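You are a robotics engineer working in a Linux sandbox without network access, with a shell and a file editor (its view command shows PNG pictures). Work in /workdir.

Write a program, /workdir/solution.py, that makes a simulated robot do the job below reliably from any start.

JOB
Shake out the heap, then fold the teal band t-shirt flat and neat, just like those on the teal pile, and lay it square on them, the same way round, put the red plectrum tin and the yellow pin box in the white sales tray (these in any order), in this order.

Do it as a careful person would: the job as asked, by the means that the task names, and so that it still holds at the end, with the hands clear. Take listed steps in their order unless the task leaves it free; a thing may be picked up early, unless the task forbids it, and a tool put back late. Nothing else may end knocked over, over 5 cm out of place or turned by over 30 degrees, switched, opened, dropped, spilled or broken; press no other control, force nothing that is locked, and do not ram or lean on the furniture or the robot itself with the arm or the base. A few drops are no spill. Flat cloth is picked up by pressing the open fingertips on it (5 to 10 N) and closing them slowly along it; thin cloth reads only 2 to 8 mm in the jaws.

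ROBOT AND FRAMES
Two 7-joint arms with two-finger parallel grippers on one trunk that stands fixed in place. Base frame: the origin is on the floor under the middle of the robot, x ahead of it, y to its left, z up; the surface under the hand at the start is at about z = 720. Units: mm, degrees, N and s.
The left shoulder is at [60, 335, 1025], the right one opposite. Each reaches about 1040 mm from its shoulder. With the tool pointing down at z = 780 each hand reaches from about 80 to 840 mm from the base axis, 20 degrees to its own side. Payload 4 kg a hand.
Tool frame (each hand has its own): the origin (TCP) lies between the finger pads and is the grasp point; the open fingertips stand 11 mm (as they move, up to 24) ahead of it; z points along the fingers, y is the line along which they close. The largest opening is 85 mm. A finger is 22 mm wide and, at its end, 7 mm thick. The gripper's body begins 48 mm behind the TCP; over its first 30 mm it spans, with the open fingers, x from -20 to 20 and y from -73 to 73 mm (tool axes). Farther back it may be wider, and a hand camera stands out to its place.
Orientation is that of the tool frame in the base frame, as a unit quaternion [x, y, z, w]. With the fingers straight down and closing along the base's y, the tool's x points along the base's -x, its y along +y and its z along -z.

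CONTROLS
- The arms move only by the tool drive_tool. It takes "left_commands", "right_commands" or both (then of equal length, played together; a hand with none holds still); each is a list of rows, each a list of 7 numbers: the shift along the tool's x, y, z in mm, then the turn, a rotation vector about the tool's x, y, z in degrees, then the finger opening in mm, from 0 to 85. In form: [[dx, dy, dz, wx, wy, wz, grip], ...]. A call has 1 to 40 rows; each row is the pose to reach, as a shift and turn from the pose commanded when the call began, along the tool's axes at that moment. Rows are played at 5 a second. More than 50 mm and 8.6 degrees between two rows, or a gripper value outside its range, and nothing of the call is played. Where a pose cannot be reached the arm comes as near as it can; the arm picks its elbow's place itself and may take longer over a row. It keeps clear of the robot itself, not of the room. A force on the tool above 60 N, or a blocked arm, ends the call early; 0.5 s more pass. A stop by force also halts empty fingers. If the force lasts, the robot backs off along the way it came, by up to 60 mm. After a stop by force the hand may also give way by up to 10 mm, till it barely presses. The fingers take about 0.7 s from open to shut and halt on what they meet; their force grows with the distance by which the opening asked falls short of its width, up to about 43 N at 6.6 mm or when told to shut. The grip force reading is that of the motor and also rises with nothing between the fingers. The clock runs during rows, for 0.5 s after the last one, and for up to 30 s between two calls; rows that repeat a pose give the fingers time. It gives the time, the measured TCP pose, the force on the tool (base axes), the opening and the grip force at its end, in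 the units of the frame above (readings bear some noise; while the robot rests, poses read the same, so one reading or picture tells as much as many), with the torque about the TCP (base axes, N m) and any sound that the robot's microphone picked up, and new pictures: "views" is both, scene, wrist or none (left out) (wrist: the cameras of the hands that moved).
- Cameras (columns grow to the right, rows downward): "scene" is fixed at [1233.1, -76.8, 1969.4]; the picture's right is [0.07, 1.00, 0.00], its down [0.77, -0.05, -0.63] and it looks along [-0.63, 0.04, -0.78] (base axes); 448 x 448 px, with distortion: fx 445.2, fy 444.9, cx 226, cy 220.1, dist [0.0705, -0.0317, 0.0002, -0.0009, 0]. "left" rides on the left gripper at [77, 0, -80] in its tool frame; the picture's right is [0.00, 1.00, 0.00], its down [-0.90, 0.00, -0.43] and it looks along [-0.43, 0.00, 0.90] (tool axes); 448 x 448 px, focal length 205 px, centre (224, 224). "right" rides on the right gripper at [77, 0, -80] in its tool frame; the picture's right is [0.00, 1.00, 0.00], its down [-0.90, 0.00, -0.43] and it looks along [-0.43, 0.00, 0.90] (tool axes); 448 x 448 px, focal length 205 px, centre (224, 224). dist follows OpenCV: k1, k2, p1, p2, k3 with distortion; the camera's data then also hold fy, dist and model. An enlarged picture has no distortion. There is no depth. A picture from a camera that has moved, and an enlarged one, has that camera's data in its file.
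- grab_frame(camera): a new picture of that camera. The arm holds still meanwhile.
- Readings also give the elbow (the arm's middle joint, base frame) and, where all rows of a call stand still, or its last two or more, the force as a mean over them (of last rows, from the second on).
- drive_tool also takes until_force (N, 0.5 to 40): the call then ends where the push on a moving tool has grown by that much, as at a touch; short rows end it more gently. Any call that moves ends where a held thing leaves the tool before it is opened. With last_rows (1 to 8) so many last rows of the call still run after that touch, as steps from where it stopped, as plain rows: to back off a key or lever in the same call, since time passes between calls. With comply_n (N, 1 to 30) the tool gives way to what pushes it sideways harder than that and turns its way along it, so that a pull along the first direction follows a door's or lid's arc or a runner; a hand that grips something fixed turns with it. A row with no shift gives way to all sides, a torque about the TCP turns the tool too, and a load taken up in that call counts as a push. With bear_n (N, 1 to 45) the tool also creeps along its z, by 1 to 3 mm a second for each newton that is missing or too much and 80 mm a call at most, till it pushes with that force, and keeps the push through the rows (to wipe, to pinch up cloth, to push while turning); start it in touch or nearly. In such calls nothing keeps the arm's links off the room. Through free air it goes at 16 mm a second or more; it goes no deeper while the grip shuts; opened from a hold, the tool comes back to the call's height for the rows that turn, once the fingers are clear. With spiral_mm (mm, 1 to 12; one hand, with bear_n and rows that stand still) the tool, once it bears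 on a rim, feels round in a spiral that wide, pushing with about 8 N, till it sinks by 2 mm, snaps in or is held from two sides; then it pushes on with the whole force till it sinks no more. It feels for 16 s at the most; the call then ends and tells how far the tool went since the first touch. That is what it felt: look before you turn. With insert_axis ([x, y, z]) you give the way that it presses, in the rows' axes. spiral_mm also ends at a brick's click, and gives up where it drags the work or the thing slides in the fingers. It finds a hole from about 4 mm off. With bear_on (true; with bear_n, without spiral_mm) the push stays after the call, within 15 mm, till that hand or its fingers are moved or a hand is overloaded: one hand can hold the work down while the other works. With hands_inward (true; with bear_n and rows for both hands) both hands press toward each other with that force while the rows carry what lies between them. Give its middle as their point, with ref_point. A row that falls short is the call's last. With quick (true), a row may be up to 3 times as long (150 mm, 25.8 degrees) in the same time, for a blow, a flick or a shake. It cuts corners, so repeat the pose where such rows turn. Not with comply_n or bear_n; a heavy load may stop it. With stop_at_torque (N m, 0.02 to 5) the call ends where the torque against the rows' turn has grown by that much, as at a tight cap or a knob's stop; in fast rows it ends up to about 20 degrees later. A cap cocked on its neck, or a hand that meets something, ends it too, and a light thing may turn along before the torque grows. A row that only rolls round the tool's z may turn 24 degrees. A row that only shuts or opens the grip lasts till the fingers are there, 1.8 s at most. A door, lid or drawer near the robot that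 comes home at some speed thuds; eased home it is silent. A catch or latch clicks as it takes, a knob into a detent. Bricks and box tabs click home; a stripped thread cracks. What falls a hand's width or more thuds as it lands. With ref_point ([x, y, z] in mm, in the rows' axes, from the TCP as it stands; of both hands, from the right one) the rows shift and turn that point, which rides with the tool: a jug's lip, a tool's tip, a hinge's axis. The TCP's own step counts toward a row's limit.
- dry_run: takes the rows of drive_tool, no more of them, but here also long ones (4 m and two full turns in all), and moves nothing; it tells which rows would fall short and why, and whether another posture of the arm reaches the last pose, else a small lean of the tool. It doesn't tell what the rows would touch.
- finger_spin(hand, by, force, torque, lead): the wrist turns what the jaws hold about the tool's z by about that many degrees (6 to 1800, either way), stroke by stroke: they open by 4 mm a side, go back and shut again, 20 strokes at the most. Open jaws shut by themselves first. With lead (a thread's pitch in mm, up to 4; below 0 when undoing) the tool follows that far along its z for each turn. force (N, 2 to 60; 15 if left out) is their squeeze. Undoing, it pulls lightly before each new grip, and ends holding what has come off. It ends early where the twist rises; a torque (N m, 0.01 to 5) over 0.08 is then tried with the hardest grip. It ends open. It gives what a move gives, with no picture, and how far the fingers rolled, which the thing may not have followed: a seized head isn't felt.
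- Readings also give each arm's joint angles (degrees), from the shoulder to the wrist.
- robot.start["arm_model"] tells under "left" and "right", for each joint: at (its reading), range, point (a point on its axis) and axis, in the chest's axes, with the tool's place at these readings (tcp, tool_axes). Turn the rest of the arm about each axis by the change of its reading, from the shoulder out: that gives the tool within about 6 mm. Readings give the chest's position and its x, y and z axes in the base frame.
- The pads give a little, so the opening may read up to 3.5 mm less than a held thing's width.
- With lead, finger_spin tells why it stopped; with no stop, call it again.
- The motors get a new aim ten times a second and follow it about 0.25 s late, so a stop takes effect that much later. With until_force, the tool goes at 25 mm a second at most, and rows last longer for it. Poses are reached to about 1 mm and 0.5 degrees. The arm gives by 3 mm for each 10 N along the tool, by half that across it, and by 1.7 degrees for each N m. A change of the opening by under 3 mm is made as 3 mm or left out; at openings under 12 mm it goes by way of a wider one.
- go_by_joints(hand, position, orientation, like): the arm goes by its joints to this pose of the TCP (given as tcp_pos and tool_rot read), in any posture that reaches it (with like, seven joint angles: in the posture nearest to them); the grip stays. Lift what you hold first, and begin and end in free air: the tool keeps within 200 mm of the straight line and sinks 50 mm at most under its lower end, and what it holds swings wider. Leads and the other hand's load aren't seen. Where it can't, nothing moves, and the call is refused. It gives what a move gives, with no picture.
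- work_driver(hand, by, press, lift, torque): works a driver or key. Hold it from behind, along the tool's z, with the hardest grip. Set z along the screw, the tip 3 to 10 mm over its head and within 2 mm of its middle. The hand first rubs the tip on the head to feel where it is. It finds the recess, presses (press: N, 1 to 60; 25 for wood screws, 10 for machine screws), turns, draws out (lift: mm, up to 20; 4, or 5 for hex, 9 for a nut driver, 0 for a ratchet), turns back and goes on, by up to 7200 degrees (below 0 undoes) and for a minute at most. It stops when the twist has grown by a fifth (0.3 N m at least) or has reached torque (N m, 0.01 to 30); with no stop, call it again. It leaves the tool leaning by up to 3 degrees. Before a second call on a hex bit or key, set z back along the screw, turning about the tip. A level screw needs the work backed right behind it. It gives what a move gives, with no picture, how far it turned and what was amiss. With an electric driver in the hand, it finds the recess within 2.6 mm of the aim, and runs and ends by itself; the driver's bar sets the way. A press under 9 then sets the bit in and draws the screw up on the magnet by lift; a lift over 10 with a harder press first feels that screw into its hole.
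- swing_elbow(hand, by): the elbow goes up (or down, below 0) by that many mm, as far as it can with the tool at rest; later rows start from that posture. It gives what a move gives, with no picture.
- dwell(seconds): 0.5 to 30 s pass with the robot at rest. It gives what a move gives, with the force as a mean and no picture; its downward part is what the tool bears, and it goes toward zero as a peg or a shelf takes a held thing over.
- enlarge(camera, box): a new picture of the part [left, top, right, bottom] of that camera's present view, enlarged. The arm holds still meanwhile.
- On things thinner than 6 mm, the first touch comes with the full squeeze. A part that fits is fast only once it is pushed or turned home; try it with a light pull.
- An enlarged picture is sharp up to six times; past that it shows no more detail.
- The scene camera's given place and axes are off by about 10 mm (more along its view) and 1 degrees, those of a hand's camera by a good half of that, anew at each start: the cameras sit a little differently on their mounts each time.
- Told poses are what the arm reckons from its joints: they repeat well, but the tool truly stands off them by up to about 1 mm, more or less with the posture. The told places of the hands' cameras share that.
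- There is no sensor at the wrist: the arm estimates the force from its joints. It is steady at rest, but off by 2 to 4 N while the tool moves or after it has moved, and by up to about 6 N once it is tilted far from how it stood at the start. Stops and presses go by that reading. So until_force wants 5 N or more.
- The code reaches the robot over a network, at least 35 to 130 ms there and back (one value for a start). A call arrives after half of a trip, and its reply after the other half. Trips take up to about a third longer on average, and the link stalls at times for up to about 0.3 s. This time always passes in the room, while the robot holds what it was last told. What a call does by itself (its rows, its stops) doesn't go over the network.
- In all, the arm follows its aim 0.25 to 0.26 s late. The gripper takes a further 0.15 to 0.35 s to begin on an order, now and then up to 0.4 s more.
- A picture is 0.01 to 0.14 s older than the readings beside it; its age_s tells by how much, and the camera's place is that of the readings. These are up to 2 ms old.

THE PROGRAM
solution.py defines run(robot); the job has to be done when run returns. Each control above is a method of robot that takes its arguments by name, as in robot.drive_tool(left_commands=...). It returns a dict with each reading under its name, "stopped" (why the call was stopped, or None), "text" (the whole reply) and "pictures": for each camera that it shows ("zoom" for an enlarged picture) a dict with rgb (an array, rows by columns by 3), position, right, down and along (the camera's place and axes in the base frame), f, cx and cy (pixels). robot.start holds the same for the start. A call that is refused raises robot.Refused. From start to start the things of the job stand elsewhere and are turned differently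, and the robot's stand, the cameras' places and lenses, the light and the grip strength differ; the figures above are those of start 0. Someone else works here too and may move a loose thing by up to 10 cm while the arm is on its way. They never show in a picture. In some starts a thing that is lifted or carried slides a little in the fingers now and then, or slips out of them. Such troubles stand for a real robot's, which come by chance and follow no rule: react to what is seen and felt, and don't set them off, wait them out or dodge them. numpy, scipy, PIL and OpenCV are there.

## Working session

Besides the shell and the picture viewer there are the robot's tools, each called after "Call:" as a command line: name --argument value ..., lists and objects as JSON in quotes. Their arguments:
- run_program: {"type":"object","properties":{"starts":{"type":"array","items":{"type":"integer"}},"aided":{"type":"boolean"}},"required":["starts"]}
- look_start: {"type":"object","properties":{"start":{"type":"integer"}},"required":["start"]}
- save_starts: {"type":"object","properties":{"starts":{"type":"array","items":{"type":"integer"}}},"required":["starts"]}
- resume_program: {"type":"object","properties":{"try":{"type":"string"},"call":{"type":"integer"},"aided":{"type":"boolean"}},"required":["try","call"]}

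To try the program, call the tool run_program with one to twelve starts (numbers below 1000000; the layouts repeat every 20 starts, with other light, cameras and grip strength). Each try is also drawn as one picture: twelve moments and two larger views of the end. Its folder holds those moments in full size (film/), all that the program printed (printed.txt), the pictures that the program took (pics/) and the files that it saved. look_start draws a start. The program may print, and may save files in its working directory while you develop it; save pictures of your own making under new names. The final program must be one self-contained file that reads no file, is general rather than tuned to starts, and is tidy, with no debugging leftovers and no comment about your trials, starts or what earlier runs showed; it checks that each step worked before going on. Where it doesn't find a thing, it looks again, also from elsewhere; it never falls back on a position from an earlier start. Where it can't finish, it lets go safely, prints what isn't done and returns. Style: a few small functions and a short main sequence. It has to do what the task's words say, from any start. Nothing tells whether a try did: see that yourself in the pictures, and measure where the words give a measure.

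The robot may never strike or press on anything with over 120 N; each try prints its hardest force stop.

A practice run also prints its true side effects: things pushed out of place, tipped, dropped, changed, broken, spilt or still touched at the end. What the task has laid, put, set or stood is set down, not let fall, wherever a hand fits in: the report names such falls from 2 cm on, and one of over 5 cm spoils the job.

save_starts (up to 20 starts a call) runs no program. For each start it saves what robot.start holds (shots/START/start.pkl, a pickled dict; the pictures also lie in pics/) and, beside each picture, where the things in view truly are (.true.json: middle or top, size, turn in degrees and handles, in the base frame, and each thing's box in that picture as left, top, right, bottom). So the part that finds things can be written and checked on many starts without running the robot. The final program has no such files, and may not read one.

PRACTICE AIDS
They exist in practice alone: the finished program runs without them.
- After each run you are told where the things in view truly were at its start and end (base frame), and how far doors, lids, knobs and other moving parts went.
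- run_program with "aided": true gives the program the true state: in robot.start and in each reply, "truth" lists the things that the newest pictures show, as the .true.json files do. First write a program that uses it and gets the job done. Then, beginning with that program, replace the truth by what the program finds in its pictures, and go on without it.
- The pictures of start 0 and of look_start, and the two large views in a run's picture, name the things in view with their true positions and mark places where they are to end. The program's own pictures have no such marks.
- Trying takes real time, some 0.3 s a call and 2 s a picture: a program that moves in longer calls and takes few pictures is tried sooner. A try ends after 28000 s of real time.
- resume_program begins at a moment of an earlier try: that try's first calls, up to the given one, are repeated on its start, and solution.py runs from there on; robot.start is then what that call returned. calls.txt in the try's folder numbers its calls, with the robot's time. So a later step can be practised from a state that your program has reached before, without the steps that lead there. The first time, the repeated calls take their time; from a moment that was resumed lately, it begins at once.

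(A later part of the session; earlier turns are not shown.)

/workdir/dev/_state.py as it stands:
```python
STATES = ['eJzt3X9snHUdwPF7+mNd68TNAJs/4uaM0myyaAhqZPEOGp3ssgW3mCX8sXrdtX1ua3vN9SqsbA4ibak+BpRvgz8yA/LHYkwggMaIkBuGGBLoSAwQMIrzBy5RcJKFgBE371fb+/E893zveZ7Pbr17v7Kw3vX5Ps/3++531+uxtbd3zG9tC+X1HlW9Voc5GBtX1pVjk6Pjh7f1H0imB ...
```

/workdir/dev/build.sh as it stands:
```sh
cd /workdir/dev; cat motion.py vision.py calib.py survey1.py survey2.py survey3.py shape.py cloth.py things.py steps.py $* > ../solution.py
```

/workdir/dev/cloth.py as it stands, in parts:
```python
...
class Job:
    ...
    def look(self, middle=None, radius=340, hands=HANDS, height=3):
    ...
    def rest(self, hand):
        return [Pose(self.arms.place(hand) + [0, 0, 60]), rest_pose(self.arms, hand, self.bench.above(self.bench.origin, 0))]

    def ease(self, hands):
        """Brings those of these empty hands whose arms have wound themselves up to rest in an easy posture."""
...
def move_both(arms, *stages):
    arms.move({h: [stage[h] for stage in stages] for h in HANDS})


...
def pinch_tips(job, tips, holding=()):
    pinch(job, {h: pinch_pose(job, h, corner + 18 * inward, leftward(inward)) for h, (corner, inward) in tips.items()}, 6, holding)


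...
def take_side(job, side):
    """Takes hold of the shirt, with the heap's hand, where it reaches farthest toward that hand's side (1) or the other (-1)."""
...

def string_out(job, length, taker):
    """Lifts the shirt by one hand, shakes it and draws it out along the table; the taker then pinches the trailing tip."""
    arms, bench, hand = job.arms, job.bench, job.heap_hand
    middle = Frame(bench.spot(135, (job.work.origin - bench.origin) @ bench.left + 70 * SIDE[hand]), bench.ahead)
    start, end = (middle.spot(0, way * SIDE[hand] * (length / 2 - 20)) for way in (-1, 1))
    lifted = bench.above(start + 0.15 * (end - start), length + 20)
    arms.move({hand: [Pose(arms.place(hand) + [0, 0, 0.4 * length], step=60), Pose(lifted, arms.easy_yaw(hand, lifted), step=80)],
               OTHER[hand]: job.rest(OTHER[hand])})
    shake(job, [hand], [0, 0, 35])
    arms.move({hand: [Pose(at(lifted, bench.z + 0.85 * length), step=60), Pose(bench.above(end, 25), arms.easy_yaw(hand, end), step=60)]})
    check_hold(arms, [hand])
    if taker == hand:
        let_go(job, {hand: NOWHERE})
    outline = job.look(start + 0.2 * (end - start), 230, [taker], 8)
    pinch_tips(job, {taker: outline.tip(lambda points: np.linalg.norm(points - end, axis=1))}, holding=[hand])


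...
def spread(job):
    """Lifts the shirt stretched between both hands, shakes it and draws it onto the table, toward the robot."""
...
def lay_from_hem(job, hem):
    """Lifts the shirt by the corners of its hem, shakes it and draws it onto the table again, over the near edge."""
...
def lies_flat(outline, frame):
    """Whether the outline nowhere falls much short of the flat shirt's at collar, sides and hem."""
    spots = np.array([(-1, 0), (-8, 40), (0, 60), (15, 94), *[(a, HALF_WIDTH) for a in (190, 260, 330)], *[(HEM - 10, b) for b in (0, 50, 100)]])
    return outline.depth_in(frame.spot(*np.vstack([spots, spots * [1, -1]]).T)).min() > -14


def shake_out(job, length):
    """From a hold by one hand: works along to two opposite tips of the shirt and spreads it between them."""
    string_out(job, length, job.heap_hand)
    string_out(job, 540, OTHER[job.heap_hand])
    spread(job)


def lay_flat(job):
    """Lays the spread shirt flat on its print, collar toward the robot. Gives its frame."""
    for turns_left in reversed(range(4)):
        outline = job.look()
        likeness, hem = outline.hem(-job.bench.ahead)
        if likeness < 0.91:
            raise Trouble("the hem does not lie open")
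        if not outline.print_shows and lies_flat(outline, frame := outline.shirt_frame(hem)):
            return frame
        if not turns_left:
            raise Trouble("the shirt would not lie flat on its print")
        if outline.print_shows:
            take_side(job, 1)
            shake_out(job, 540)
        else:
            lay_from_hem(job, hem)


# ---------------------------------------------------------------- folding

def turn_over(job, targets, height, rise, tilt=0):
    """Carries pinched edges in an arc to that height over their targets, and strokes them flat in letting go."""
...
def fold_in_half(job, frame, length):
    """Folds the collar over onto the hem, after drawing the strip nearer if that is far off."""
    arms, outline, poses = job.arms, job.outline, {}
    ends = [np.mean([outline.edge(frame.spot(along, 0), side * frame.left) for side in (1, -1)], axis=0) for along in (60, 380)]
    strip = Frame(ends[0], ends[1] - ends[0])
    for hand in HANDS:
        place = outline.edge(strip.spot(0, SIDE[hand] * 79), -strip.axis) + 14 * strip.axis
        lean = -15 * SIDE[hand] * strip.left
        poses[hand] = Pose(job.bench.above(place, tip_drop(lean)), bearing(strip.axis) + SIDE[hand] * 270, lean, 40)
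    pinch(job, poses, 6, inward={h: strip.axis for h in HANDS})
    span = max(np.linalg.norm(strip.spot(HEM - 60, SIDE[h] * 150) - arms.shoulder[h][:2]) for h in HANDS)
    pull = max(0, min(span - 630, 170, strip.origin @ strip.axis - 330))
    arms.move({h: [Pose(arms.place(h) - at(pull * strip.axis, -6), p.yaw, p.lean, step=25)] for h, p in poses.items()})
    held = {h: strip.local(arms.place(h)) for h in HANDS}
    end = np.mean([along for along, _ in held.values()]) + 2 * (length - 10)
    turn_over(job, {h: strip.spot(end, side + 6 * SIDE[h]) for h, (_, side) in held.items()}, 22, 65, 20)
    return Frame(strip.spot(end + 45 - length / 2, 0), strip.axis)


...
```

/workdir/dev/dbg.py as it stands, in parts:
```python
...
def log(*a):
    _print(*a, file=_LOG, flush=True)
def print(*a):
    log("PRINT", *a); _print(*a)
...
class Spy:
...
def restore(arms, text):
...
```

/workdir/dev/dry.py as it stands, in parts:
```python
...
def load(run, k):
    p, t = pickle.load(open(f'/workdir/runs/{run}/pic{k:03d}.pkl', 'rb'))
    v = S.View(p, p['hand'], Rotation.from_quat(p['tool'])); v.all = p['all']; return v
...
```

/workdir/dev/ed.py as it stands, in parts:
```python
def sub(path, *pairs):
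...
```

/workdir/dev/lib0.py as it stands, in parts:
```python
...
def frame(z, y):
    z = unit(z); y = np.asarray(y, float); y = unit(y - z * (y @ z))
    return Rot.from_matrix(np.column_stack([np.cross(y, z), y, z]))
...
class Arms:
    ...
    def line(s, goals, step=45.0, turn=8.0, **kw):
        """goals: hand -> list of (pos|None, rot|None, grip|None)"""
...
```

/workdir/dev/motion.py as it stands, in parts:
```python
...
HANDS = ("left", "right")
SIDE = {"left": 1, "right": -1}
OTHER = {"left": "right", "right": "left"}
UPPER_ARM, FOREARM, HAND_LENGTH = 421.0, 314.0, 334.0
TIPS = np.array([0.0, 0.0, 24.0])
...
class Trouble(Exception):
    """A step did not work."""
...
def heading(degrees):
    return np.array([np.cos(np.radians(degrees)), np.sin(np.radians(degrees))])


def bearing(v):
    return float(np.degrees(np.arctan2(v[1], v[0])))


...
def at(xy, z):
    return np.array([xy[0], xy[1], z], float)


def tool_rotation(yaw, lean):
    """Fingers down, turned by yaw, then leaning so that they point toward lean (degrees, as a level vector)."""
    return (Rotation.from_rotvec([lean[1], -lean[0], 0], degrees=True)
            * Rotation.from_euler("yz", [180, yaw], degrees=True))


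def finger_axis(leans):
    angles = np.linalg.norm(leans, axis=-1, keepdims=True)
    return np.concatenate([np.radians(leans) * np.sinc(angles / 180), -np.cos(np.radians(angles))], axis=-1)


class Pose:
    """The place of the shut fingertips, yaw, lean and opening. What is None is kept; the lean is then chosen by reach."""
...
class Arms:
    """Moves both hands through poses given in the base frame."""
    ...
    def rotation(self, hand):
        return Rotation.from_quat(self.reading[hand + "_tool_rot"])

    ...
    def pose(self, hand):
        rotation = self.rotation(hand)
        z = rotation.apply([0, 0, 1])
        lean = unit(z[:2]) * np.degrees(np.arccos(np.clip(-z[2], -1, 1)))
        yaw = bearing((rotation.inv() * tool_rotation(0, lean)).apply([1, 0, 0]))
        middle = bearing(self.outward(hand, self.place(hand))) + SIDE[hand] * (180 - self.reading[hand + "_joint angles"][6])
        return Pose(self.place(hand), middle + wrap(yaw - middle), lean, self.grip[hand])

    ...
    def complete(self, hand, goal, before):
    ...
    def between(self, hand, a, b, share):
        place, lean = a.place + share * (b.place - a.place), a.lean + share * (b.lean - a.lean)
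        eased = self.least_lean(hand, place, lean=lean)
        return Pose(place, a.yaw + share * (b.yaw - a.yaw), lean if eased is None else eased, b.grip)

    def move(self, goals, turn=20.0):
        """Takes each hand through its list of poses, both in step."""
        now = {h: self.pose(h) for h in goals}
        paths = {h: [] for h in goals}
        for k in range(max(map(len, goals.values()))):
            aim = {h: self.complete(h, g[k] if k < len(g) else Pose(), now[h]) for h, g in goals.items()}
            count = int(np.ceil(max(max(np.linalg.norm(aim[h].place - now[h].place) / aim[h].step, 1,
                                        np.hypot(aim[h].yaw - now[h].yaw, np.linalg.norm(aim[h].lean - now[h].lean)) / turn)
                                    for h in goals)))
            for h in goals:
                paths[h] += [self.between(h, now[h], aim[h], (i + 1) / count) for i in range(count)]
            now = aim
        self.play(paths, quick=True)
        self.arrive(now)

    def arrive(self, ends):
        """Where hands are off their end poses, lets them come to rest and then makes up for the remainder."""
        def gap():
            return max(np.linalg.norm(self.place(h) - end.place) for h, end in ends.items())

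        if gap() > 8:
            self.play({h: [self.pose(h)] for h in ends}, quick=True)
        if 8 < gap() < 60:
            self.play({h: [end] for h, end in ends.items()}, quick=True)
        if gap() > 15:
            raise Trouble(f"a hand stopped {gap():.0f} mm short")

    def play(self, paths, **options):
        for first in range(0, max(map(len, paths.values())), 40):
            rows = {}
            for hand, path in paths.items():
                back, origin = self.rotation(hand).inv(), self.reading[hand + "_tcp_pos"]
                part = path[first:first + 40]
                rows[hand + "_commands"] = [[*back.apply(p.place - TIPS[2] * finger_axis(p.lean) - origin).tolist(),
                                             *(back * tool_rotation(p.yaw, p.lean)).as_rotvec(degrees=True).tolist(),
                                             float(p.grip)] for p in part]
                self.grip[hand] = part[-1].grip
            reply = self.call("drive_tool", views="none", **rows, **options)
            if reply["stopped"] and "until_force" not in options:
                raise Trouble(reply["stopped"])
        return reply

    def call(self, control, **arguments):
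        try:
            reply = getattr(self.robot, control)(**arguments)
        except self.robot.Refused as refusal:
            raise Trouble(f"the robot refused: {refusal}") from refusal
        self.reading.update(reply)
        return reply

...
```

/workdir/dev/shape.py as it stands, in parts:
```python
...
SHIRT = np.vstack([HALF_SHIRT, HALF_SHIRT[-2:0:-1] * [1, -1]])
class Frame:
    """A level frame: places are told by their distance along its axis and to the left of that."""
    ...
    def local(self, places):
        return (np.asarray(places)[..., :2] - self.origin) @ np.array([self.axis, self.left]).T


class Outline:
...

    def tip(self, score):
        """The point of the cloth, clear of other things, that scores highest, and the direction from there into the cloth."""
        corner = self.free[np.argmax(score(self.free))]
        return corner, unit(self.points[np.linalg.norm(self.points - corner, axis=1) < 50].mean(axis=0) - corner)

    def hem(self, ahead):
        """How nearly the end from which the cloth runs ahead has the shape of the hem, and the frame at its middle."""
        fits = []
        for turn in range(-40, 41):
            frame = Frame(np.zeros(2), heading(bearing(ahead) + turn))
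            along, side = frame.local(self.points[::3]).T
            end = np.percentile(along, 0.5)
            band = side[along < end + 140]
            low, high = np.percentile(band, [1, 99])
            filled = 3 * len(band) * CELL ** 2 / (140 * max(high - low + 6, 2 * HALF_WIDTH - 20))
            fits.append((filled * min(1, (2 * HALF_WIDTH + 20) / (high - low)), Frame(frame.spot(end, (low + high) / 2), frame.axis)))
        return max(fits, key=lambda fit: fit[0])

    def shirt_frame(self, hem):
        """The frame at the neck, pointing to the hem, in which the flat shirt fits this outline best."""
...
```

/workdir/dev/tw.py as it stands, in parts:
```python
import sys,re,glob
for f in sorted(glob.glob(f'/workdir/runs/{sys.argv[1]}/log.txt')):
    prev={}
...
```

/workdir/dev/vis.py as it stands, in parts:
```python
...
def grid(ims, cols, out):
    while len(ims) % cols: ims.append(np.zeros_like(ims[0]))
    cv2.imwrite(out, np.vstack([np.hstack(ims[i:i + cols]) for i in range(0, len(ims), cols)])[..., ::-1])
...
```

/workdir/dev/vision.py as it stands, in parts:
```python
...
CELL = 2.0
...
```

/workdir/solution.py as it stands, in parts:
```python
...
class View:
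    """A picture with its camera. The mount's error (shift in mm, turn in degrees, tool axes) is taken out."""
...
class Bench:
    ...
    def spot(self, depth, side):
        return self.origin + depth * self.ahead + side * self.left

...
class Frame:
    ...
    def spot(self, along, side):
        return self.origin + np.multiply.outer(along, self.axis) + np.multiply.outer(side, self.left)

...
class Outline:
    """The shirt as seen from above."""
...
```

View /workdir/v/b.png

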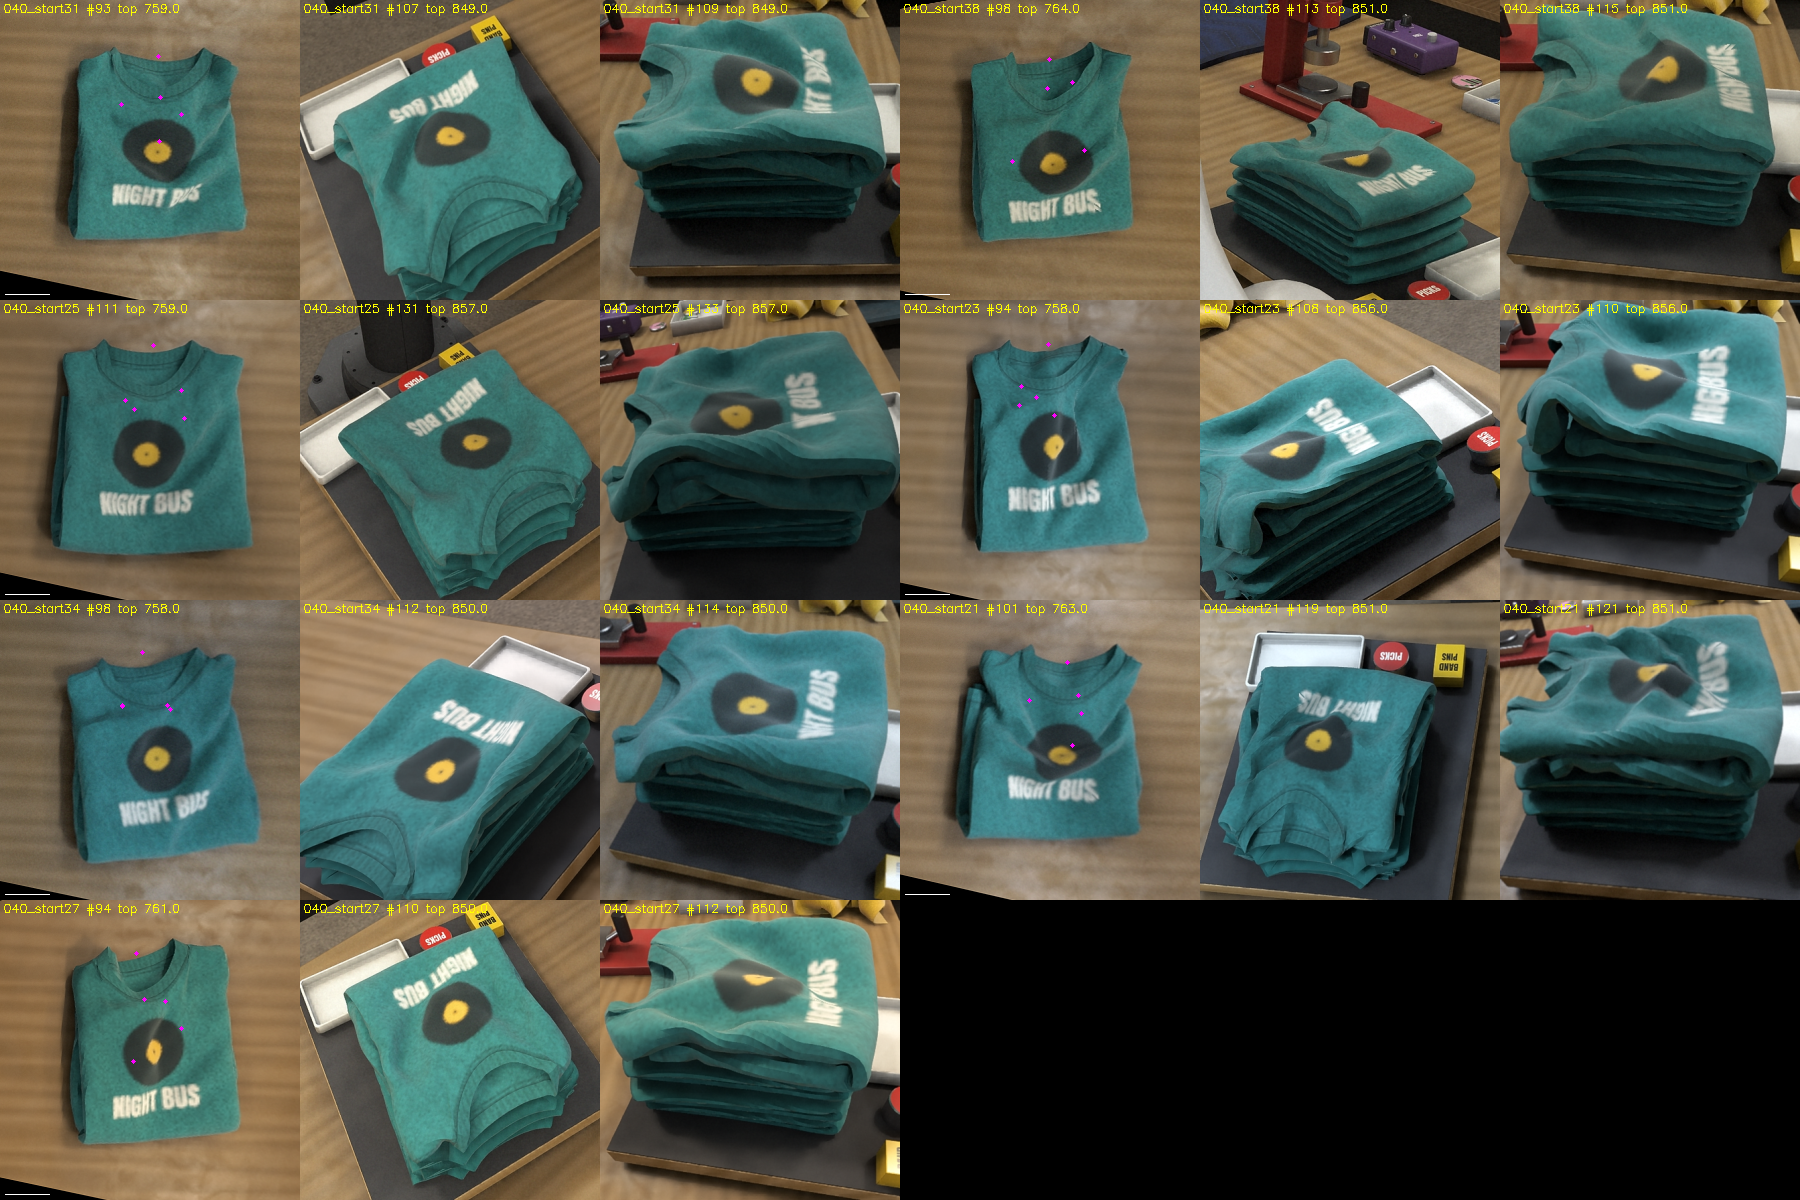

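```bash
cd /workdir && for r in runs/039_* runs/040_*; do grep -H "@stack/carry$" $r/log.txt | sed 's/F\[[^]]*\]//g; s/real=[0-9]*//; s/runs\///; s/\/log.txt//; s/, /,/g; s/\.[0-9]//g' | cut -c1-230; done; grep -n "dry_run" dev/*.py | head; grep -h "dry" runs/*/log.txt | head -3
```

```text
039_start11:#105 t=197  n=26 l [441,-352,1010]  o=6 q=[88,56,49,46,-13,58,-65] r [450,-471,1011]  o=6 q=[75,-59,70,122,52,49,-19] @stack/carry
039_start11:#106 t=201  n=15 l [586,-344,842]  o=6 q=[64,70,32,36,-23,47,-51] r [592,-466,844]  o=6 q=[111,-68,101,100,63,50,-21] @stack/carry
039_start18:#108 t=220  n=26 l [364,-175,1009]  o=6 q=[108,36,68,94,-35,44,-28] r [355,-300,1010]  o=5 q=[88,-46,44,136,50,58,-71] @stack/carry
039_start18:#109 t=223  n=14 l [498,-189,846]  o=6 q=[67,47,26,84,-28,28,-25] r [486,-313,846]  o=5 q=[118,-54,101,132,90,38,-81] @stack/carry
039_start2:#113 t=222  n=23 l [618,-281,998]  o=6 q=[74,53,42,62,-9,27,-48] r [603,-398,999]  o=6 q=[-14,16,9,123,76,-28,-71] @stack/carry
039_start2:#114 t=225  n=14 l [753,-290,844]  o=6 q=[46,73,14,34,-21,27,-26] r [744,-415,846]  o=6 q=[-3,51,24,75,128,-48,-138] @stack/carry
039_start5:#117 t=230  n=25 l [671,-263,1012]  o=4 q=[65,55,29,50,12,35,-64] r [672,-376,1014]  o=6 q=[-56,35,-57,107,39,6,-20] @stack/carry
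039_start5:#118 t=234  n=15 l [817,-256,837]  o=4 q=[39,77,3,33,0,16,-40] r [824,-379,847]  o=6 q=[-28,70,-54,49,38,55,-6] @stack/carry
039_start9:#112 t=227  n=26 l [374,-558,1007]  o=6 q=[68,64,-11,31,14,31,-95] r [420,-682,1024]  o=6 q=[-76,47,-67,65,34,94,39] @stack/carry
039_start9:#115 t=233  n=15 l [507,-515,837]  o=6 q=[68,77,8,32,24,19,-108] r [552,-639,846]  o=6 q=[-66,66,-63,65,36,74,35] @stack/carry
040_start21:#115 t=230  n=22 l [681,-224,992]  o=6 q=[56,49,18,65,16,21,-54] r [664,-327,994]  o=6 q=[-3,21,3,116,52,-14,-60] @stack/carry
040_start21:#116 t=234  n=14 l [810,-240,842]  o=6 q=[34,75,-9,33,6,22,-28] r [798,-351,845]  o=6 q=[-29,66,-57,63,50,48,-29] @stack/carry
040_start23:#102 t=195  n=25 l [524,-303,997]  o=6 q=[93,56,62,72,-34,28,-34] r [512,-411,999]  o=6 q=[1,7,33,137,78,-34,-67] @stack/carry
040_start23:#103 t=199  n=14 l [660,-321,845]  o=6 q=[58,72,40,35,-46,44,-24] r [645,-432,846]  o=6 q=[1,43,33,97,113,-46,-118] @stack/carry
040_start25:#127 t=234  n=23 l [674,-265,995]  o=6 q=[62,55,23,52,20,34,-67] r [672,-370,994]  o=7 q=[-50,33,-49,110,71,0,-56] @stack/carry
040_start25:#128 t=237  n=14 l [805,-260,842]  o=6 q=[38,76,-2,32,8,21,-43] r [808,-374,847]  o=7 q=[-31,71,-63,55,50,55,-15] @stack/carry
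040_start27:#103 t=201  n=26 l [429,-314,998]  o=6 q=[71,42,-5,76,-115,-43,72] r [415,-428,997]  o=6 q=[46,-22,73,139,-28,16,47] @stack/carry
040_start27:#104 t=205  n=14 l [564,-335,846]  o=6 q=[47,70,-32,34,-139,-56,121] r [547,-448,846]  o=6 q=[131,-35,153,114,-20,19,37] @stack/carry
040_start31:#102 t=195  n=25 l [444,-358,998]  o=6 q=[88,57,47,47,-9,55,-67] r [449,-467,998]  o=6 q=[-15,9,38,125,118,-54,-86] @stack/carry
040_start31:#103 t=198  n=14 l [579,-350,847]  o=6 q=[64,69,29,36,-20,47,-52] r [583,-464,846]  o=6 q=[-6,40,33,102,116,-52,-101] @stack/carry
040_start34:#106 t=205  n=25 l [528,-212,996]  o=6 q=[93,46,61,92,-60,16,3] r [508,-322,999]  o=6 q=[49,1,55,138,55,-10,-65] @stack/carry
040_start34:#107 t=208  n=14 l [664,-239,847]  o=6 q=[55,71,51,37,-57,60,-12] r [640,-354,845]  o=6 q=[18,43,43,103,106,-44,-123] @stack/carry
040_start37:#102 t=206  n=26 l [447,-261,994]  o=7 q=[78,36,14,90,-116,-25,70] r [421,-394,999]  o=7 q=[-93,54,-121,137,78,54,-77] !left hand out of reach,approached as far as the arm can: row 23 (row 23: the arm would meet the ot
040_start38:#107 t=216  n=26 l [365,-182,1003]  o=6 q=[107,36,66,92,-33,44,-32] r [355,-294,1004]  o=7 q=[84,-42,46,137,47,52,-66] @stack/carry
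040_start38:#108 t=219  n=14 l [493,-191,846]  o=6 q=[66,46,23,84,-22,26,-31] r [484,-305,846]  o=7 q=[122,-45,111,132,87,25,-80] @stack/carry
```

```bash
cd /workdir && python - <<'E'
import sys; sys.path.insert(0,'dev'); from ed import sub
sub('motion.py',
(('''    def move(self, goals, turn=20.0):''','''    def arrive(self, ends):'''),
'''    def paths(self, goals, turn=20.0):
        """Each hand's way through its list of poses, row by row, both in step."""
        now = {h: self.pose(h) for h in goals}
        paths = {h: [] for h in goals}
        for k in range(max(map(len, goals.values()))):
            aim = {h: self.complete(h, g[k] if k < len(g) else Pose(), now[h]) for h, g in goals.items()}
            count = int(np.ceil(max(max(np.linalg.norm(aim[h].place - now[h].place) / aim[h].step, 1,
                                        np.hypot(aim[h].yaw - now[h].yaw, np.linalg.norm(aim[h].lean - now[h].lean)) / turn)
                                    for h in goals)))
            for h in goals:
                paths[h] += [self.between(h, now[h], aim[h], (i + 1) / count) for i in range(count)]
            now = aim
        return paths

    def rows(self, hand, path):
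        back, origin = self.rotation(hand).inv(), self.reading[hand + "_tcp_pos"]
        return [[*back.apply(p.place - TIPS[2] * finger_axis(p.lean) - origin).tolist(),
                 *(back * tool_rotation(p.yaw, p.lean)).as_rotvec(degrees=True).tolist(), float(p.grip)] for p in path]

    def move(self, goals):
        paths = self.paths(goals)
        self.play(paths, quick=True)
        self.arrive({h: path[-1] for h, path in paths.items()})

'''),
(('''            rows = {}
            for hand, path in paths.items():''','''            if reply["stopped"] and "until_force"'''),
'''            parts = {h: path[first:first + 40] for h, path in paths.items()}
            self.grip.update({h: part[-1].grip for h, part in parts.items()})
            reply = self.call("drive_tool", views="none", **{h + "_commands": self.rows(h, part) for h, part in parts.items()}, **options)
'''))
sub('shape.py',("for turn in range(-40, 41):","for turn in range(-20, 21):"))
sub('cloth.py',
('''def string_out(job''','''def take_far_tip(job):
    """Takes hold of the tip that lies farthest off and of that near end which is farther from it: in the end, both sleeves."""
    outline, work = job.outline, job.work
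    far = outline.tip(lambda points: work.local(points)[:, 0] + 0.3 * np.abs(work.local(points)[:, 1]))
    ends = {h: outline.tip(lambda points: work.local(points) @ [-0.5, SIDE[h]]) for h in HANDS}
    hand = max(HANDS, key=lambda h: np.linalg.norm(ends[h][0] - far[0]))
    pinch_tips(job, {hand: ends[hand], OTHER[hand]: far})


def string_out(job'''),
(('''    for turns_left in reversed(range(4)):''','''

# ---------------------------------------------------------------- folding'''),
'''    laid = 0
    for _ in range(10):
        outline = job.look()
        likeness, hem = outline.hem(-job.bench.ahead)
        if likeness < 0.91 or laid and outline.share_of_flat() < 0.8:
            take_far_tip(job)
            spread(job)
            laid = 0
        elif outline.print_shows:
            take_side(job, 1)
            shake_out(job, 540)
            laid = 0
        elif lies_flat(outline, frame := outline.shirt_frame(hem)):
            return frame
        elif (laid := laid + 1) > 3:
            break
        else:
            lay_from_hem(job, hem)
    raise Trouble("the shirt would not lie flat on its print")
'''),
("2 * (length - 10)","2 * (length - 6)"))
sub('shape.py',('''    def tip(self, score):''','''    def share_of_flat(self):
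        return len(self.points) * CELL ** 2 / cv2.contourArea(SHIRT.astype(np.float32))

    def tip(self, score):'''))
E
cat dev/ed.py dev/state.py dev/e1.py dev/t12.py
```

```text
def sub(path, *pairs):
    path = '/workdir/dev/' + path; s=open(path).read()
    for a,b in pairs:
        if isinstance(a,tuple):
            i=s.index(a[0]); j=s.index(a[1],i) if a[1] else len(s); s=s[:i]+b+s[j:]
        else:
            assert a in s,a; s=s.replace(a,b)
    open(path,'w').write(s)
import sys, zlib, base64
S = [base64.b64encode(zlib.compress(open(f'/workdir/runs/{r}/bench.pkl','rb').read())).decode() for r in sys.argv[1:]]
open('/workdir/dev/_state.py','w').write('STATES = %r\n' % S)


def run(robot):
    robot = Spy(robot); arms = Arms(robot)
    job = restore(arms, STATES[0] if robot.start["time_s"] < 112.5 else STATES[1]); bench = job.bench
    try:
        frame = lay_flat(job); fold(job, frame, 1)
    except Trouble as t: print("GAVE UP", t)
"""Replays the looks of lay_flat and fold_sides."""
import sys, glob, pickle, os, numpy as np, cv2
os.chdir('/tmp'); sys.path.insert(0,'/workdir'); sys.path.insert(0,'/workdir/dev')
import solution as S, zlib, base64
from scipy.spatial.transform import Rotation
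for run in sorted(sum([glob.glob('/workdir/runs/'+p) for p in sys.argv[1:]],[])):
    pics=[(f,*pickle.load(open(f,'rb'))) for f in sorted(glob.glob(run+'/pic*.pkl'))]
    pics=[x for x in pics if x[1].get('who','').endswith(('lay_flat/look','fold_sides/look'))]
    job=S.restore(type('A',(),{})(), base64.b64encode(zlib.compress(open(run+'/bench.pkl','rb').read())))
    for a,b in zip(pics[::2],pics[1::2]):
        views=[S.View(p,p['hand'],Rotation.from_quat(p['tool']),job.eyes.mount[p['hand']]) for _,p,_ in (a,b)]
        lay='lay_flat' in a[1]['who']; o=S.Outline(views,job.bench,job.work.spot(200,0),3 if lay else 10)
        if lay: f=o.shirt_frame(o.hem(-job.bench.ahead)[1])
        print(run[14:],a[0][-7:-4],'lay' if lay else 'fold','print',len(o.print)*2,o.print_shows,[round(o.reach(f,s,*p)) for p in ((385,430),(40,170)) for s in (1,-1)])
```

```bash
cd /workdir && sh dev/build.sh dbg.py && cat > dev/t13.py <<'E'
"""Replays the looks of lay_flat: decisions and picks."""
import sys, glob, pickle, os, numpy as np, cv2
os.chdir('/tmp'); sys.path.insert(0,'/workdir'); sys.path.insert(0,'/workdir/dev')
import solution as S, zlib, base64, vis
from scipy.spatial.transform import Rotation
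ims=[]
for run in sorted(sum([glob.glob('/workdir/runs/'+p) for p in sys.argv[1:]],[])):
    pics=[(f,*pickle.load(open(f,'rb'))) for f in sorted(glob.glob(run+'/pic*.pkl'))]
    pics=[x for x in pics if x[1].get('who','').endswith(('lay_flat/look',))]
    job=S.restore(type('A',(),{})(), base64.b64encode(zlib.compress(open(run+'/bench.pkl','rb').read())))
    row=[]
    for a,b in zip(pics[::2],pics[1::2]):
        views=[S.View(p,p['hand'],Rotation.from_quat(p['tool']),job.eyes.mount[p['hand']]) for _,p,_ in (a,b)]
        o=job.outline=S.Outline(views,job.bench,job.work.spot(200,0),3)
        lk,hem=o.hem(-job.bench.ahead); fl=S.lies_flat(o,o.shirt_frame(hem))
        row.append(f"{a[0][-7:-4]}:{lk:.2f}/{o.share_of_flat():.2f}{'P' if o.print_shows else ''}{'F' if fl else ''}")
        if lk<0.91 or len(row)>1 and o.share_of_flat()<0.8:
            got={}; S.pinch_tips=lambda j,t: got.update(t); S.take_far_tip(job)
            c=job.work.spot(200,0); half=300; cell=2
            im=vis.top(a[1],[*c,725],half,cell,725).copy()
            for h,(q,d) in got.items():
                px=lambda q:(int((c[1]+half-q[1])/cell),int((c[0]+half-q[0])/cell))
                cv2.line(im,px(q),px(q+36*d),(255,0,0) if h=='right' else (255,255,0),2)
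            cv2.putText(im,run[14:]+' '+row[-1],(3,12),0,.4,(255,255,0),1); ims.append(im)
    print(run[14:],*row)
vis.grid(ims,6,'/workdir/v/b.png')
E
python dev/t13.py '037*' '038*' '039*' '040*'
```

```text
037_start1 002:1.01/0.94F
038_start10 048:1.01/0.74 059:1.01/0.98F
038_start12 048:1.01/0.68 059:1.02/1.00F 127:0.86/0.58
038_start19 048:1.01/0.71 062:1.01/1.00F 134:0.86/0.65
038_start5 051:1.01/0.75 064:1.01/1.00F 135:0.84/0.64
038_start6 048:1.01/0.71 059:1.01/0.96F 125:0.63/0.33
038_start9 048:1.01/0.79 060:1.02/1.02F 133:1.01/0.75P 144:1.02/1.03PF
039_start0 048:0.78/0.42 059:0.91/0.81
039_start11 048:1.01/0.74 059:1.02/1.02F
039_start18 051:1.01/0.76 062:1.01/0.99F
039_start2 048:1.01/0.75 060:1.01/0.99F
039_start5 049:1.01/0.76 063:1.01/1.03F
039_start9 048:1.01/0.72 059:1.02/1.04F
040_start20 048:1.01/0.73 060:1.01/0.97F 129:0.85/0.72P
040_start21 050:1.01/0.75 061:1.02/0.99F
040_start23 048:1.01/0.71 059:1.01/0.98F
040_start24 048:0.79/0.42 059:0.96/0.47 070:0.68/0.46 106:0.83/0.60
040_start25 056:1.01/0.77 069:1.01/1.06F
040_start27 048:1.01/0.74 059:1.02/0.95F
040_start28 048:0.87/0.48 059:0.98/0.56 070:0.99/0.59 082:0.97/0.61 115:0.67/0.54
040_start31 048:1.01/0.71 059:1.01/0.96F
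040_start34 048:1.01/0.71 060:1.02/1.01F
040_start35 049:1.00/0.75 061:1.02/1.00F 132:0.79/0.47
040_start37 048:1.01/0.78 059:1.01/1.01F 139:0.88/0.64P
040_start38 051:1.01/0.73 062:1.01/0.95F
```

View /workdir/v/b.png

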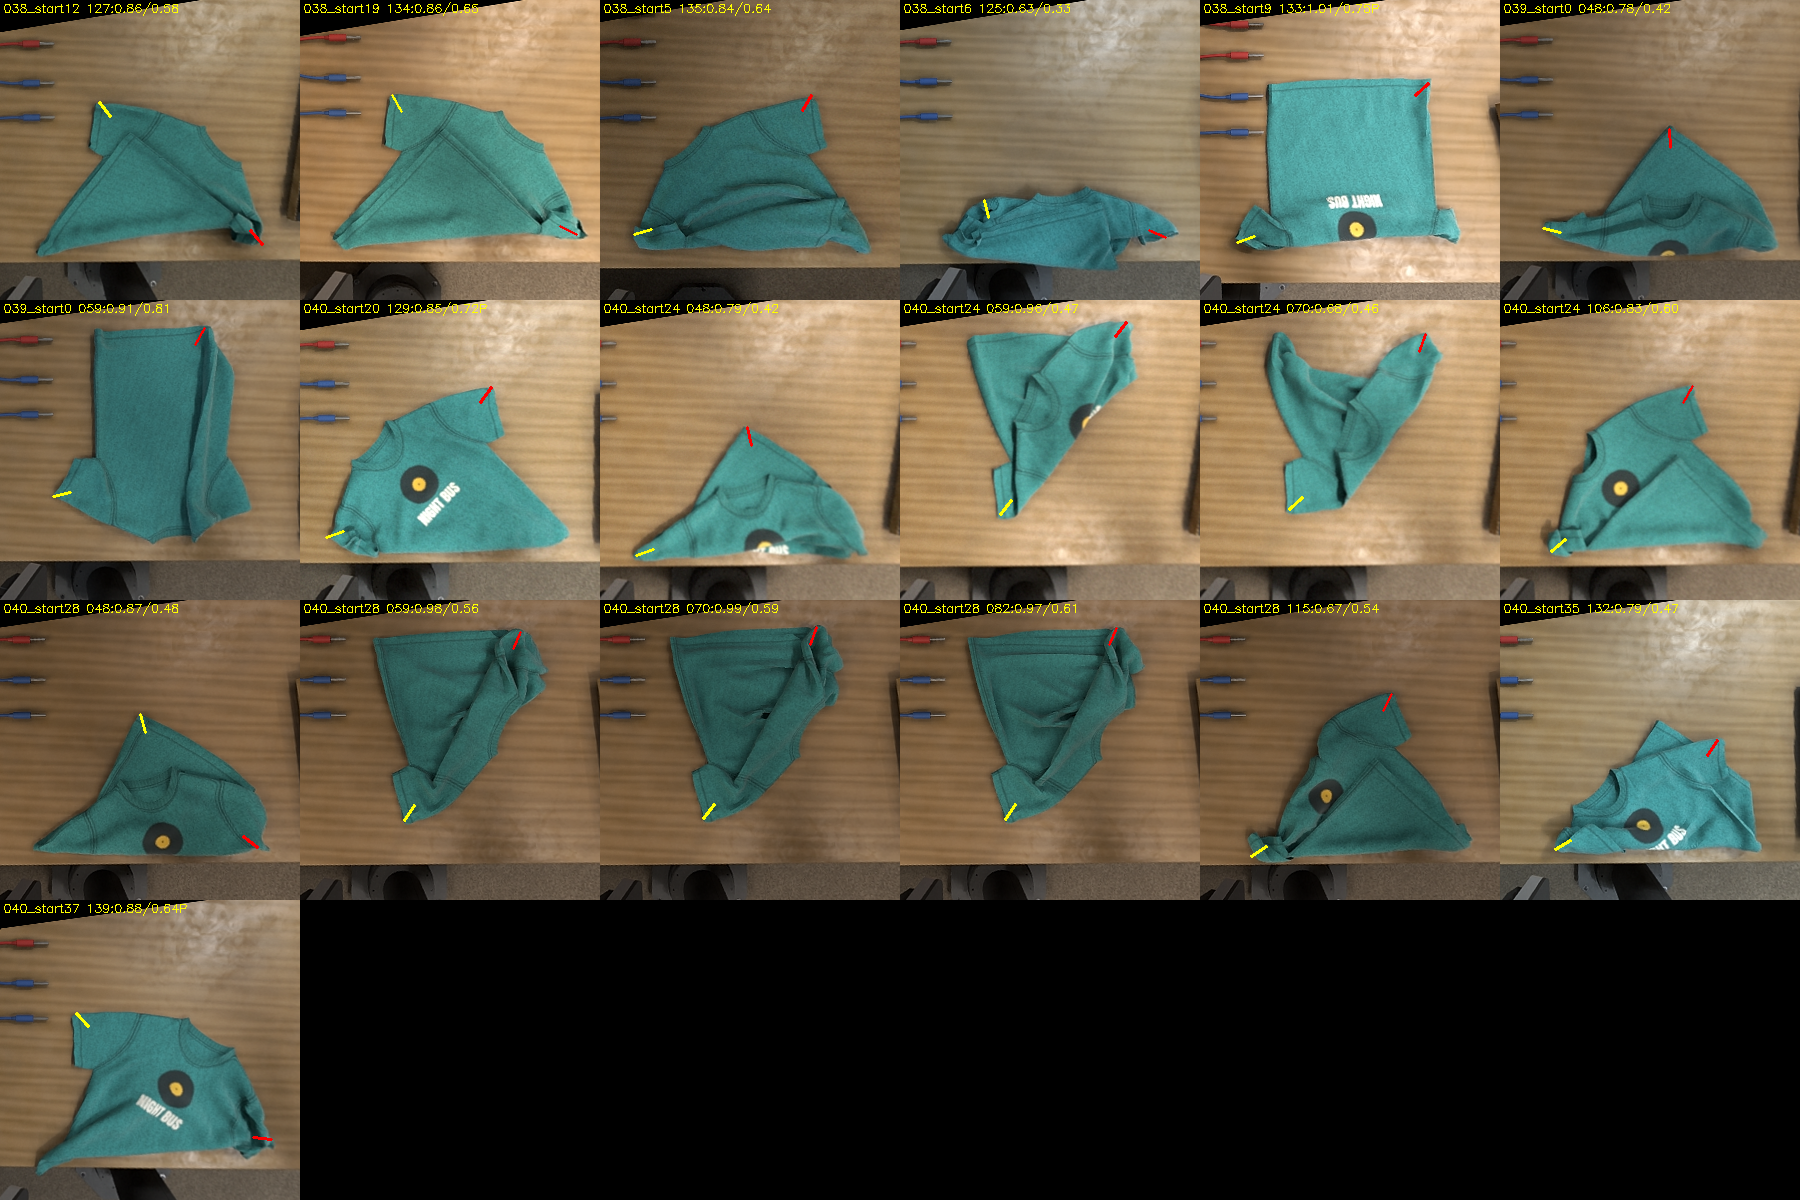

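```bash
cd /workdir && python - <<'E'
import sys; sys.path.insert(0,'dev'); from ed import sub
sub('cloth.py',
("np.linalg.norm(ends[h][0] - far[0]))","np.linalg.norm(ends[h][0] - far[0]) + 30 * (h == job.heap_hand))"),
(('''    laid = 0
    for _ in range(10):''','''

# ---------------------------------------------------------------- folding'''),
'''    laid = 0
    for _ in range(10):
        outline = job.look()
        likeness, hem = outline.hem(-job.bench.ahead)
        if likeness > 0.95 and not outline.print_shows and lies_flat(outline, frame := outline.shirt_frame(hem)):
            return frame
        if likeness < 0.95 or outline.share_of_flat() < 0.55 + 0.25 * laid:
            take_far_tip(job)
            spread(job)
            laid = 0
        elif outline.print_shows:
            take_side(job, 1)
            shake_out(job, 540)
            laid = 0
        else:
            lay_from_hem(job, hem)
            laid += 1
    raise Trouble("the shirt would not lie flat on its print")
'''))
E
cat > dev/e2.py <<'E'


def run(robot):
    raw = robot; robot = Spy(robot); arms = Arms(robot)
    job = restore(arms, STATES[0]); bench = job.bench
    cases = {37: ((654, 85), (540, -417, -15)), 38: ((690, 186), (466, -248, -6)), 31: ((655, 20), (562, -409, 1)), 34: ((655, 110), (637, -293, -13))}
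    for name, (pk, gl) in cases.items():
        packet, goal, top, size = Frame(pk, heading(0)), Frame(gl[:2], heading(gl[2])), 807, np.array([216, 190])
        along, fold, half = 132 - 108, -108, 55; hang = 132
        def both(frame, along, z, pitch, step=30, near=240, roll=0):
            pitch = min(pitch, np.degrees(np.arcsin(np.clip((frame.spot(along, 0) @ frame.axis - near) / HAND_LENGTH, 0, 1))))
            return {h: Pose(at(frame.spot(along, SIDE[h] * half), z), bearing(frame.axis) + 180 * SIDE[h],
                            pitch * frame.axis + (roll - 15 * SIDE[h]) * frame.left, 0, step=step) for h in HANDS}
        def stages(**k):
            high = top + hang + 45
            return [*[both(packet, fold + hang * np.cos(a), job.bench.z + 12 + (hang - 10) * np.sin(a), 10 + 25 * a, **k) for a in np.radians([20, 45, 70, 90])],
              both(packet, fold, high, 50, **k), both(goal, fold + 5, high, 50, 45, **k),
              *[both(goal, fold + 5 + (hang - 5) * np.sin(a), top + 34 + (hang - 20) * np.cos(a) ** 1.3, 50 - 18 * a, 20, **k) for a in np.radians([0, 15, 35, 60, 89])]]
        try:
            arms.move({h: job.rest(h) for h in HANDS}); job.ease(HANDS)
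            move_both(arms, both(packet, along, 850, 10, 110), both(packet, along, 750, 10, 110))
        except Trouble as t: log("T", t); continue
        for k in (dict(), dict(near=300), dict(near=360), dict(roll=8), dict(near=300, roll=8), dict(near=300, roll=-8)):
            try:
                paths = arms.paths({h: [s[h] for s in stages(**k)] for h in HANDS})
                r = raw.dry_run(**{h + "_commands": arms.rows(h, p[-40:]) for h, p in paths.items()})
                log(name, k, len(paths["left"]), {a: b for a, b in r.items() if a not in ("pictures", "truth")})
            except Exception as t: log(name, k, "T", t)
        if name == 37:
            for k in (dict(near=300, roll=8),):
                for s in stages(**k)[3:7]:
                    try: move_both(arms, s)
                    except Trouble as t: log("T", t)
E
python dev/state.py 040_start37 && sh dev/build.sh dbg.py _state.py e2.py
```

```text
(no output)
```

Call:
run_program --starts '[37]' --aided true

```text
start 37: the program ran to its end; ended at 54 s after 33 calls; force stops 0; side effects: none; picture: runs/041_start37/film.png
truly, at the start (base frame, mm): teal band t-shirt middle [387.0, 485.0, 751.0], its own corners (two of the hem, then the upper outer ends) [[395.0, 418.0, 722.0], [386.0, 476.0, 721.0], [482.0, 527.0, 721.0], [317.0, 424.0, 721.0]], the middle of its top edge [388.0, 586.0, 722.0], 21% lying open; red plectrum tin middle [393.0, -331.0, 758.0], turned -106.0 degrees; tray top [372.0, -433.0, 752.0], turned -106.0 degrees; yellow pin box middle [415.0, -266.0, 759.0], turned -106.0 degrees; blue lead plug middle [570.0, 347.0, 727.0], turned -178.0 degrees; blue lead plug middle [640.0, 347.0, 727.0], turned -1.0 degrees; red lead plug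 middle [720.0, 347.0, 727.0], turned -1.0 degrees; folded teal t-shirt middle [546.0, -418.0, 800.0], turned -105.0 degrees; red lead plug middle [780.0, 347.0, 727.0], turned -178.0 degrees; folded teal t-shirt middle [551.0, -419.0, 779.0], turned -104.0 degrees; blue jack lead middle [606.0, 500.0, 724.0]; black merch board middle [503.0, -405.0, 734.0], turned -106.0 degrees; folded teal t-shirt middle [544.0, -421.0, 758.0], turned -107.0 degrees; white sales tray middle [372.0, -433.0, 756.0], turned -106.0 degrees
truly, at the end (base frame, mm): teal band t-shirt middle [387.0, 485.0, 751.0], its own corners (two of the hem, then the upper outer ends) [[395.0, 418.0, 722.0], [386.0, 476.0, 721.0], [482.0, 527.0, 721.0], [317.0, 424.0, 721.0]], the middle of its top edge [388.0, 586.0, 722.0], 21% lying open; red plectrum tin middle [393.0, -331.0, 758.0], turned -106.0 degrees; tray top [372.0, -433.0, 752.0], turned -106.0 degrees; yellow pin box middle [415.0, -266.0, 759.0], turned -106.0 degrees; red lead plug middle [720.0, 347.0, 727.0], turned -1.0 degrees; blue lead plug middle [640.0, 347.0, 727.0], turned -1.0 degrees; red lead plug middle [780.0, 347.0, 727.0], turned -178.0 degrees; blue lead plug middle [570.0, 347.0, 727.0], turned -178.0 degrees; tester test button middle [868.0, 360.0, 763.0], slid to -0.0 (shut 0.0, open 3.0); cable tester middle [890.0, 360.0, 740.0], turned -90.0 degrees; cable tester battery middle [950.0, 360.0, 741.0], turned -90.0 degrees; folded teal t-shirt middle [551.0, -419.0, 779.0], turned -104.0 degrees; folded teal t-shirt middle [546.0, -418.0, 800.0], turned -105.0 degrees; folded teal t-shirt middle [544.0, -421.0, 758.0], turned -107.0 degrees; black merch board middle [503.0, -405.0, 734.0], turned -106.0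 degrees; red jack lead middle [751.0, 498.0, 724.0]
truly, parts that move: tester test button slides from 0 (shut) to 3 (open) mm: -0 at the start, -0 to -0 on the way, -0 at the end
```

```bash
cd /workdir; sed 's/F\[[^]]*\]//g; s/real=[0-9]*//; s/, /,/g' runs/041_start37/log.txt | cut -c1-420
```

```text
#1 t=3.6  n=12 l [506.6,497.2,1123.6]  o=85.1 q=[-23,18,-3,71,1,85,0] r [507.4,-501.8,1123.2]  o=85.1 q=[-2,19,30,71,-11,86,10] @
#2 t=5.6  n=7 l [674.4,146.0,774.3]  o=0.0 q=[3,54,-14,78,-2,36,-8] r [675.1,25.3,776.0]  o=0.0 q=[31,59,11,64,-27,44,-9] @
37 {} 36 {'stopped': None,'text': 'every row is in reach','every row is in reach': ''}
37 {'near': 300} 36 {'stopped': None,'text': 'every row is in reach','every row is in reach': ''}
37 {'near': 360} 36 {'stopped': None,'text': 'every row is in reach','every row is in reach': ''}
37 {'roll': 8} 36 {'stopped': None,'text': 'every row is in reach','every row is in reach': ''}
37 {'near': 300,'roll': 8} 36 {'stopped': None,'text': 'every row is in reach','every row is in reach': ''}
37 {'near': 300,'roll': -8} 36 {'stopped': None,'text': 'every row is in reach','every row is in reach': ''}
#3 t=9.4  n=6 l [528.2,144.2,867.1]  o=0.0 q=[44,32,16,137,-18,-33,-14] r [528.5,19.4,862.7]  o=0.0 q=[45,38,1,126,-24,-38,-18] @
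#4 t=11.2  n=5 l [527.7,142.4,1000.5]  o=0.0 q=[83,15,61,129,-44,-3,16] r [528.5,22.6,999.0]  o=0.0 q=[60,20,20,120,-44,-12,2] @
#5 t=19.0  n=11 l [439.7,-330.4,1001.0]  o=0.0 q=[92,51,46,63,-8,42,-50] r [409.8,-447.7,998.7]  o=0.0 q=[-39,1,15,138,110,-47,-87] @
#6 t=20.8  n=2 l [438.9,-330.4,970.5]  o=0.0 q=[92,53,46,65,-8,39,-51] r [409.6,-449.1,970.3]  o=0.0 q=[-39,6,14,137,109,-45,-86] @
#7 t=26.2  n=11 l [504.1,496.3,1125.1]  o=84.8 q=[8,20,45,72,-15,87,14] r [506.8,-500.7,1123.9]  o=85.1 q=[15,24,59,72,158,-89,-160] @
#8 t=27.9  n=2 l [505.9,497.5,1124.1]  o=84.8 q=[8,20,44,72,-16,87,14] r [507.1,-500.6,1123.6]  o=85.1 q=[20,27,70,72,152,-91,-156] @ease
#9 t=39.6  n=0 r [507.5,-500.9,1124.0]  o=85.1 q=[-13,18,12,71,-4,85,4] @ease/untwist
#10 t=42.1  n=8 l [712.4,247.3,777.6]  o=0.0 q=[11,57,21,72,-44,50,28] r [700.4,124.3,757.4]  o=0.0 q=[32,73,1,34,-10,57,-28] @
#11 t=42.9  n=1 l [708.5,247.6,771.1]  o=0.0 q=[11,57,21,73,-44,50,28] r [705.7,126.4,774.2]  o=0.0 q=[32,72,0,34,-10,58,-28] @arrive
38 {} 36 {'stopped': None,'text': 'every row is in reach','every row is in reach': ''}
38 {'near': 300} 36 {'stopped': None,'text': 'every row is in reach','every row is in reach': ''}
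38 {'near': 360} 36 {'stopped': None,'text': 'every row is in reach','every row is in reach': ''}
38 {'roll': 8} 36 {'stopped': None,'text': 'every row is in reach','every row is in reach': ''}
38 {'near': 300,'roll': 8} 36 {'stopped': None,'text': 'every row is in reach','every row is in reach': ''}
38 {'near': 300,'roll': -8} 36 {'stopped': None,'text': 'every row is in reach','every row is in reach': ''}
#12 t=47.4  n=8 l [506.0,497.9,1123.4]  o=85.1 q=[8,21,45,72,-16,87,14] r [509.5,-498.3,1125.0]  o=85.1 q=[-10,18,15,70,-5,86,4] @
#13 t=49.5  n=7 l [675.1,78.8,776.2]  o=0.0 q=[28,56,21,75,-43,44,13] r [675.4,-37.7,779.3]  o=0.0 q=[20,56,-1,71,-16,40,-8] @
31 {} 35 {'stopped': None,'text': 'every row is in reach','every row is in reach': ''}
31 {'near': 300} 35 {'stopped': None,'text': 'every row is in reach','every row is in reach': ''}
31 {'near': 360} 35 {'stopped': None,'text': 'every row is in reach','every row is in reach': ''}
31 {'roll': 8} 35 {'stopped': None,'text': 'every row is in reach','every row is in reach': ''}
31 {'near': 300,'roll': 8} 35 {'stopped': None,'text': 'every row is in reach','every row is in reach': ''}
31 {'near': 300,'roll': -8} 35 {'stopped': None,'text': 'every row is in reach','every row is in reach': ''}
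#14 t=51.8  n=7 l [680.6,81.4,831.1]  o=0.0 q=[31,61,27,48,-25,74,-11] r [680.0,-39.9,835.1]  o=0.0 q=[28,64,9,38,-9,78,-22] !left hand out of reach,approached as far as the arm can: row 1 (row 1: the arm would meet the other arm; short by 3.0 mm and 1.0 degrees) @
#15 t=53.6  n=1 l [682.8,93.4,830.0]  o=81.5 q=[29,61,26,49,-25,74,-10] r [682.8,-51.2,834.6]  o=81.5 q=[27,64,9,39,-9,78,-21] @arrive
T a hand stopped 563 mm short
```

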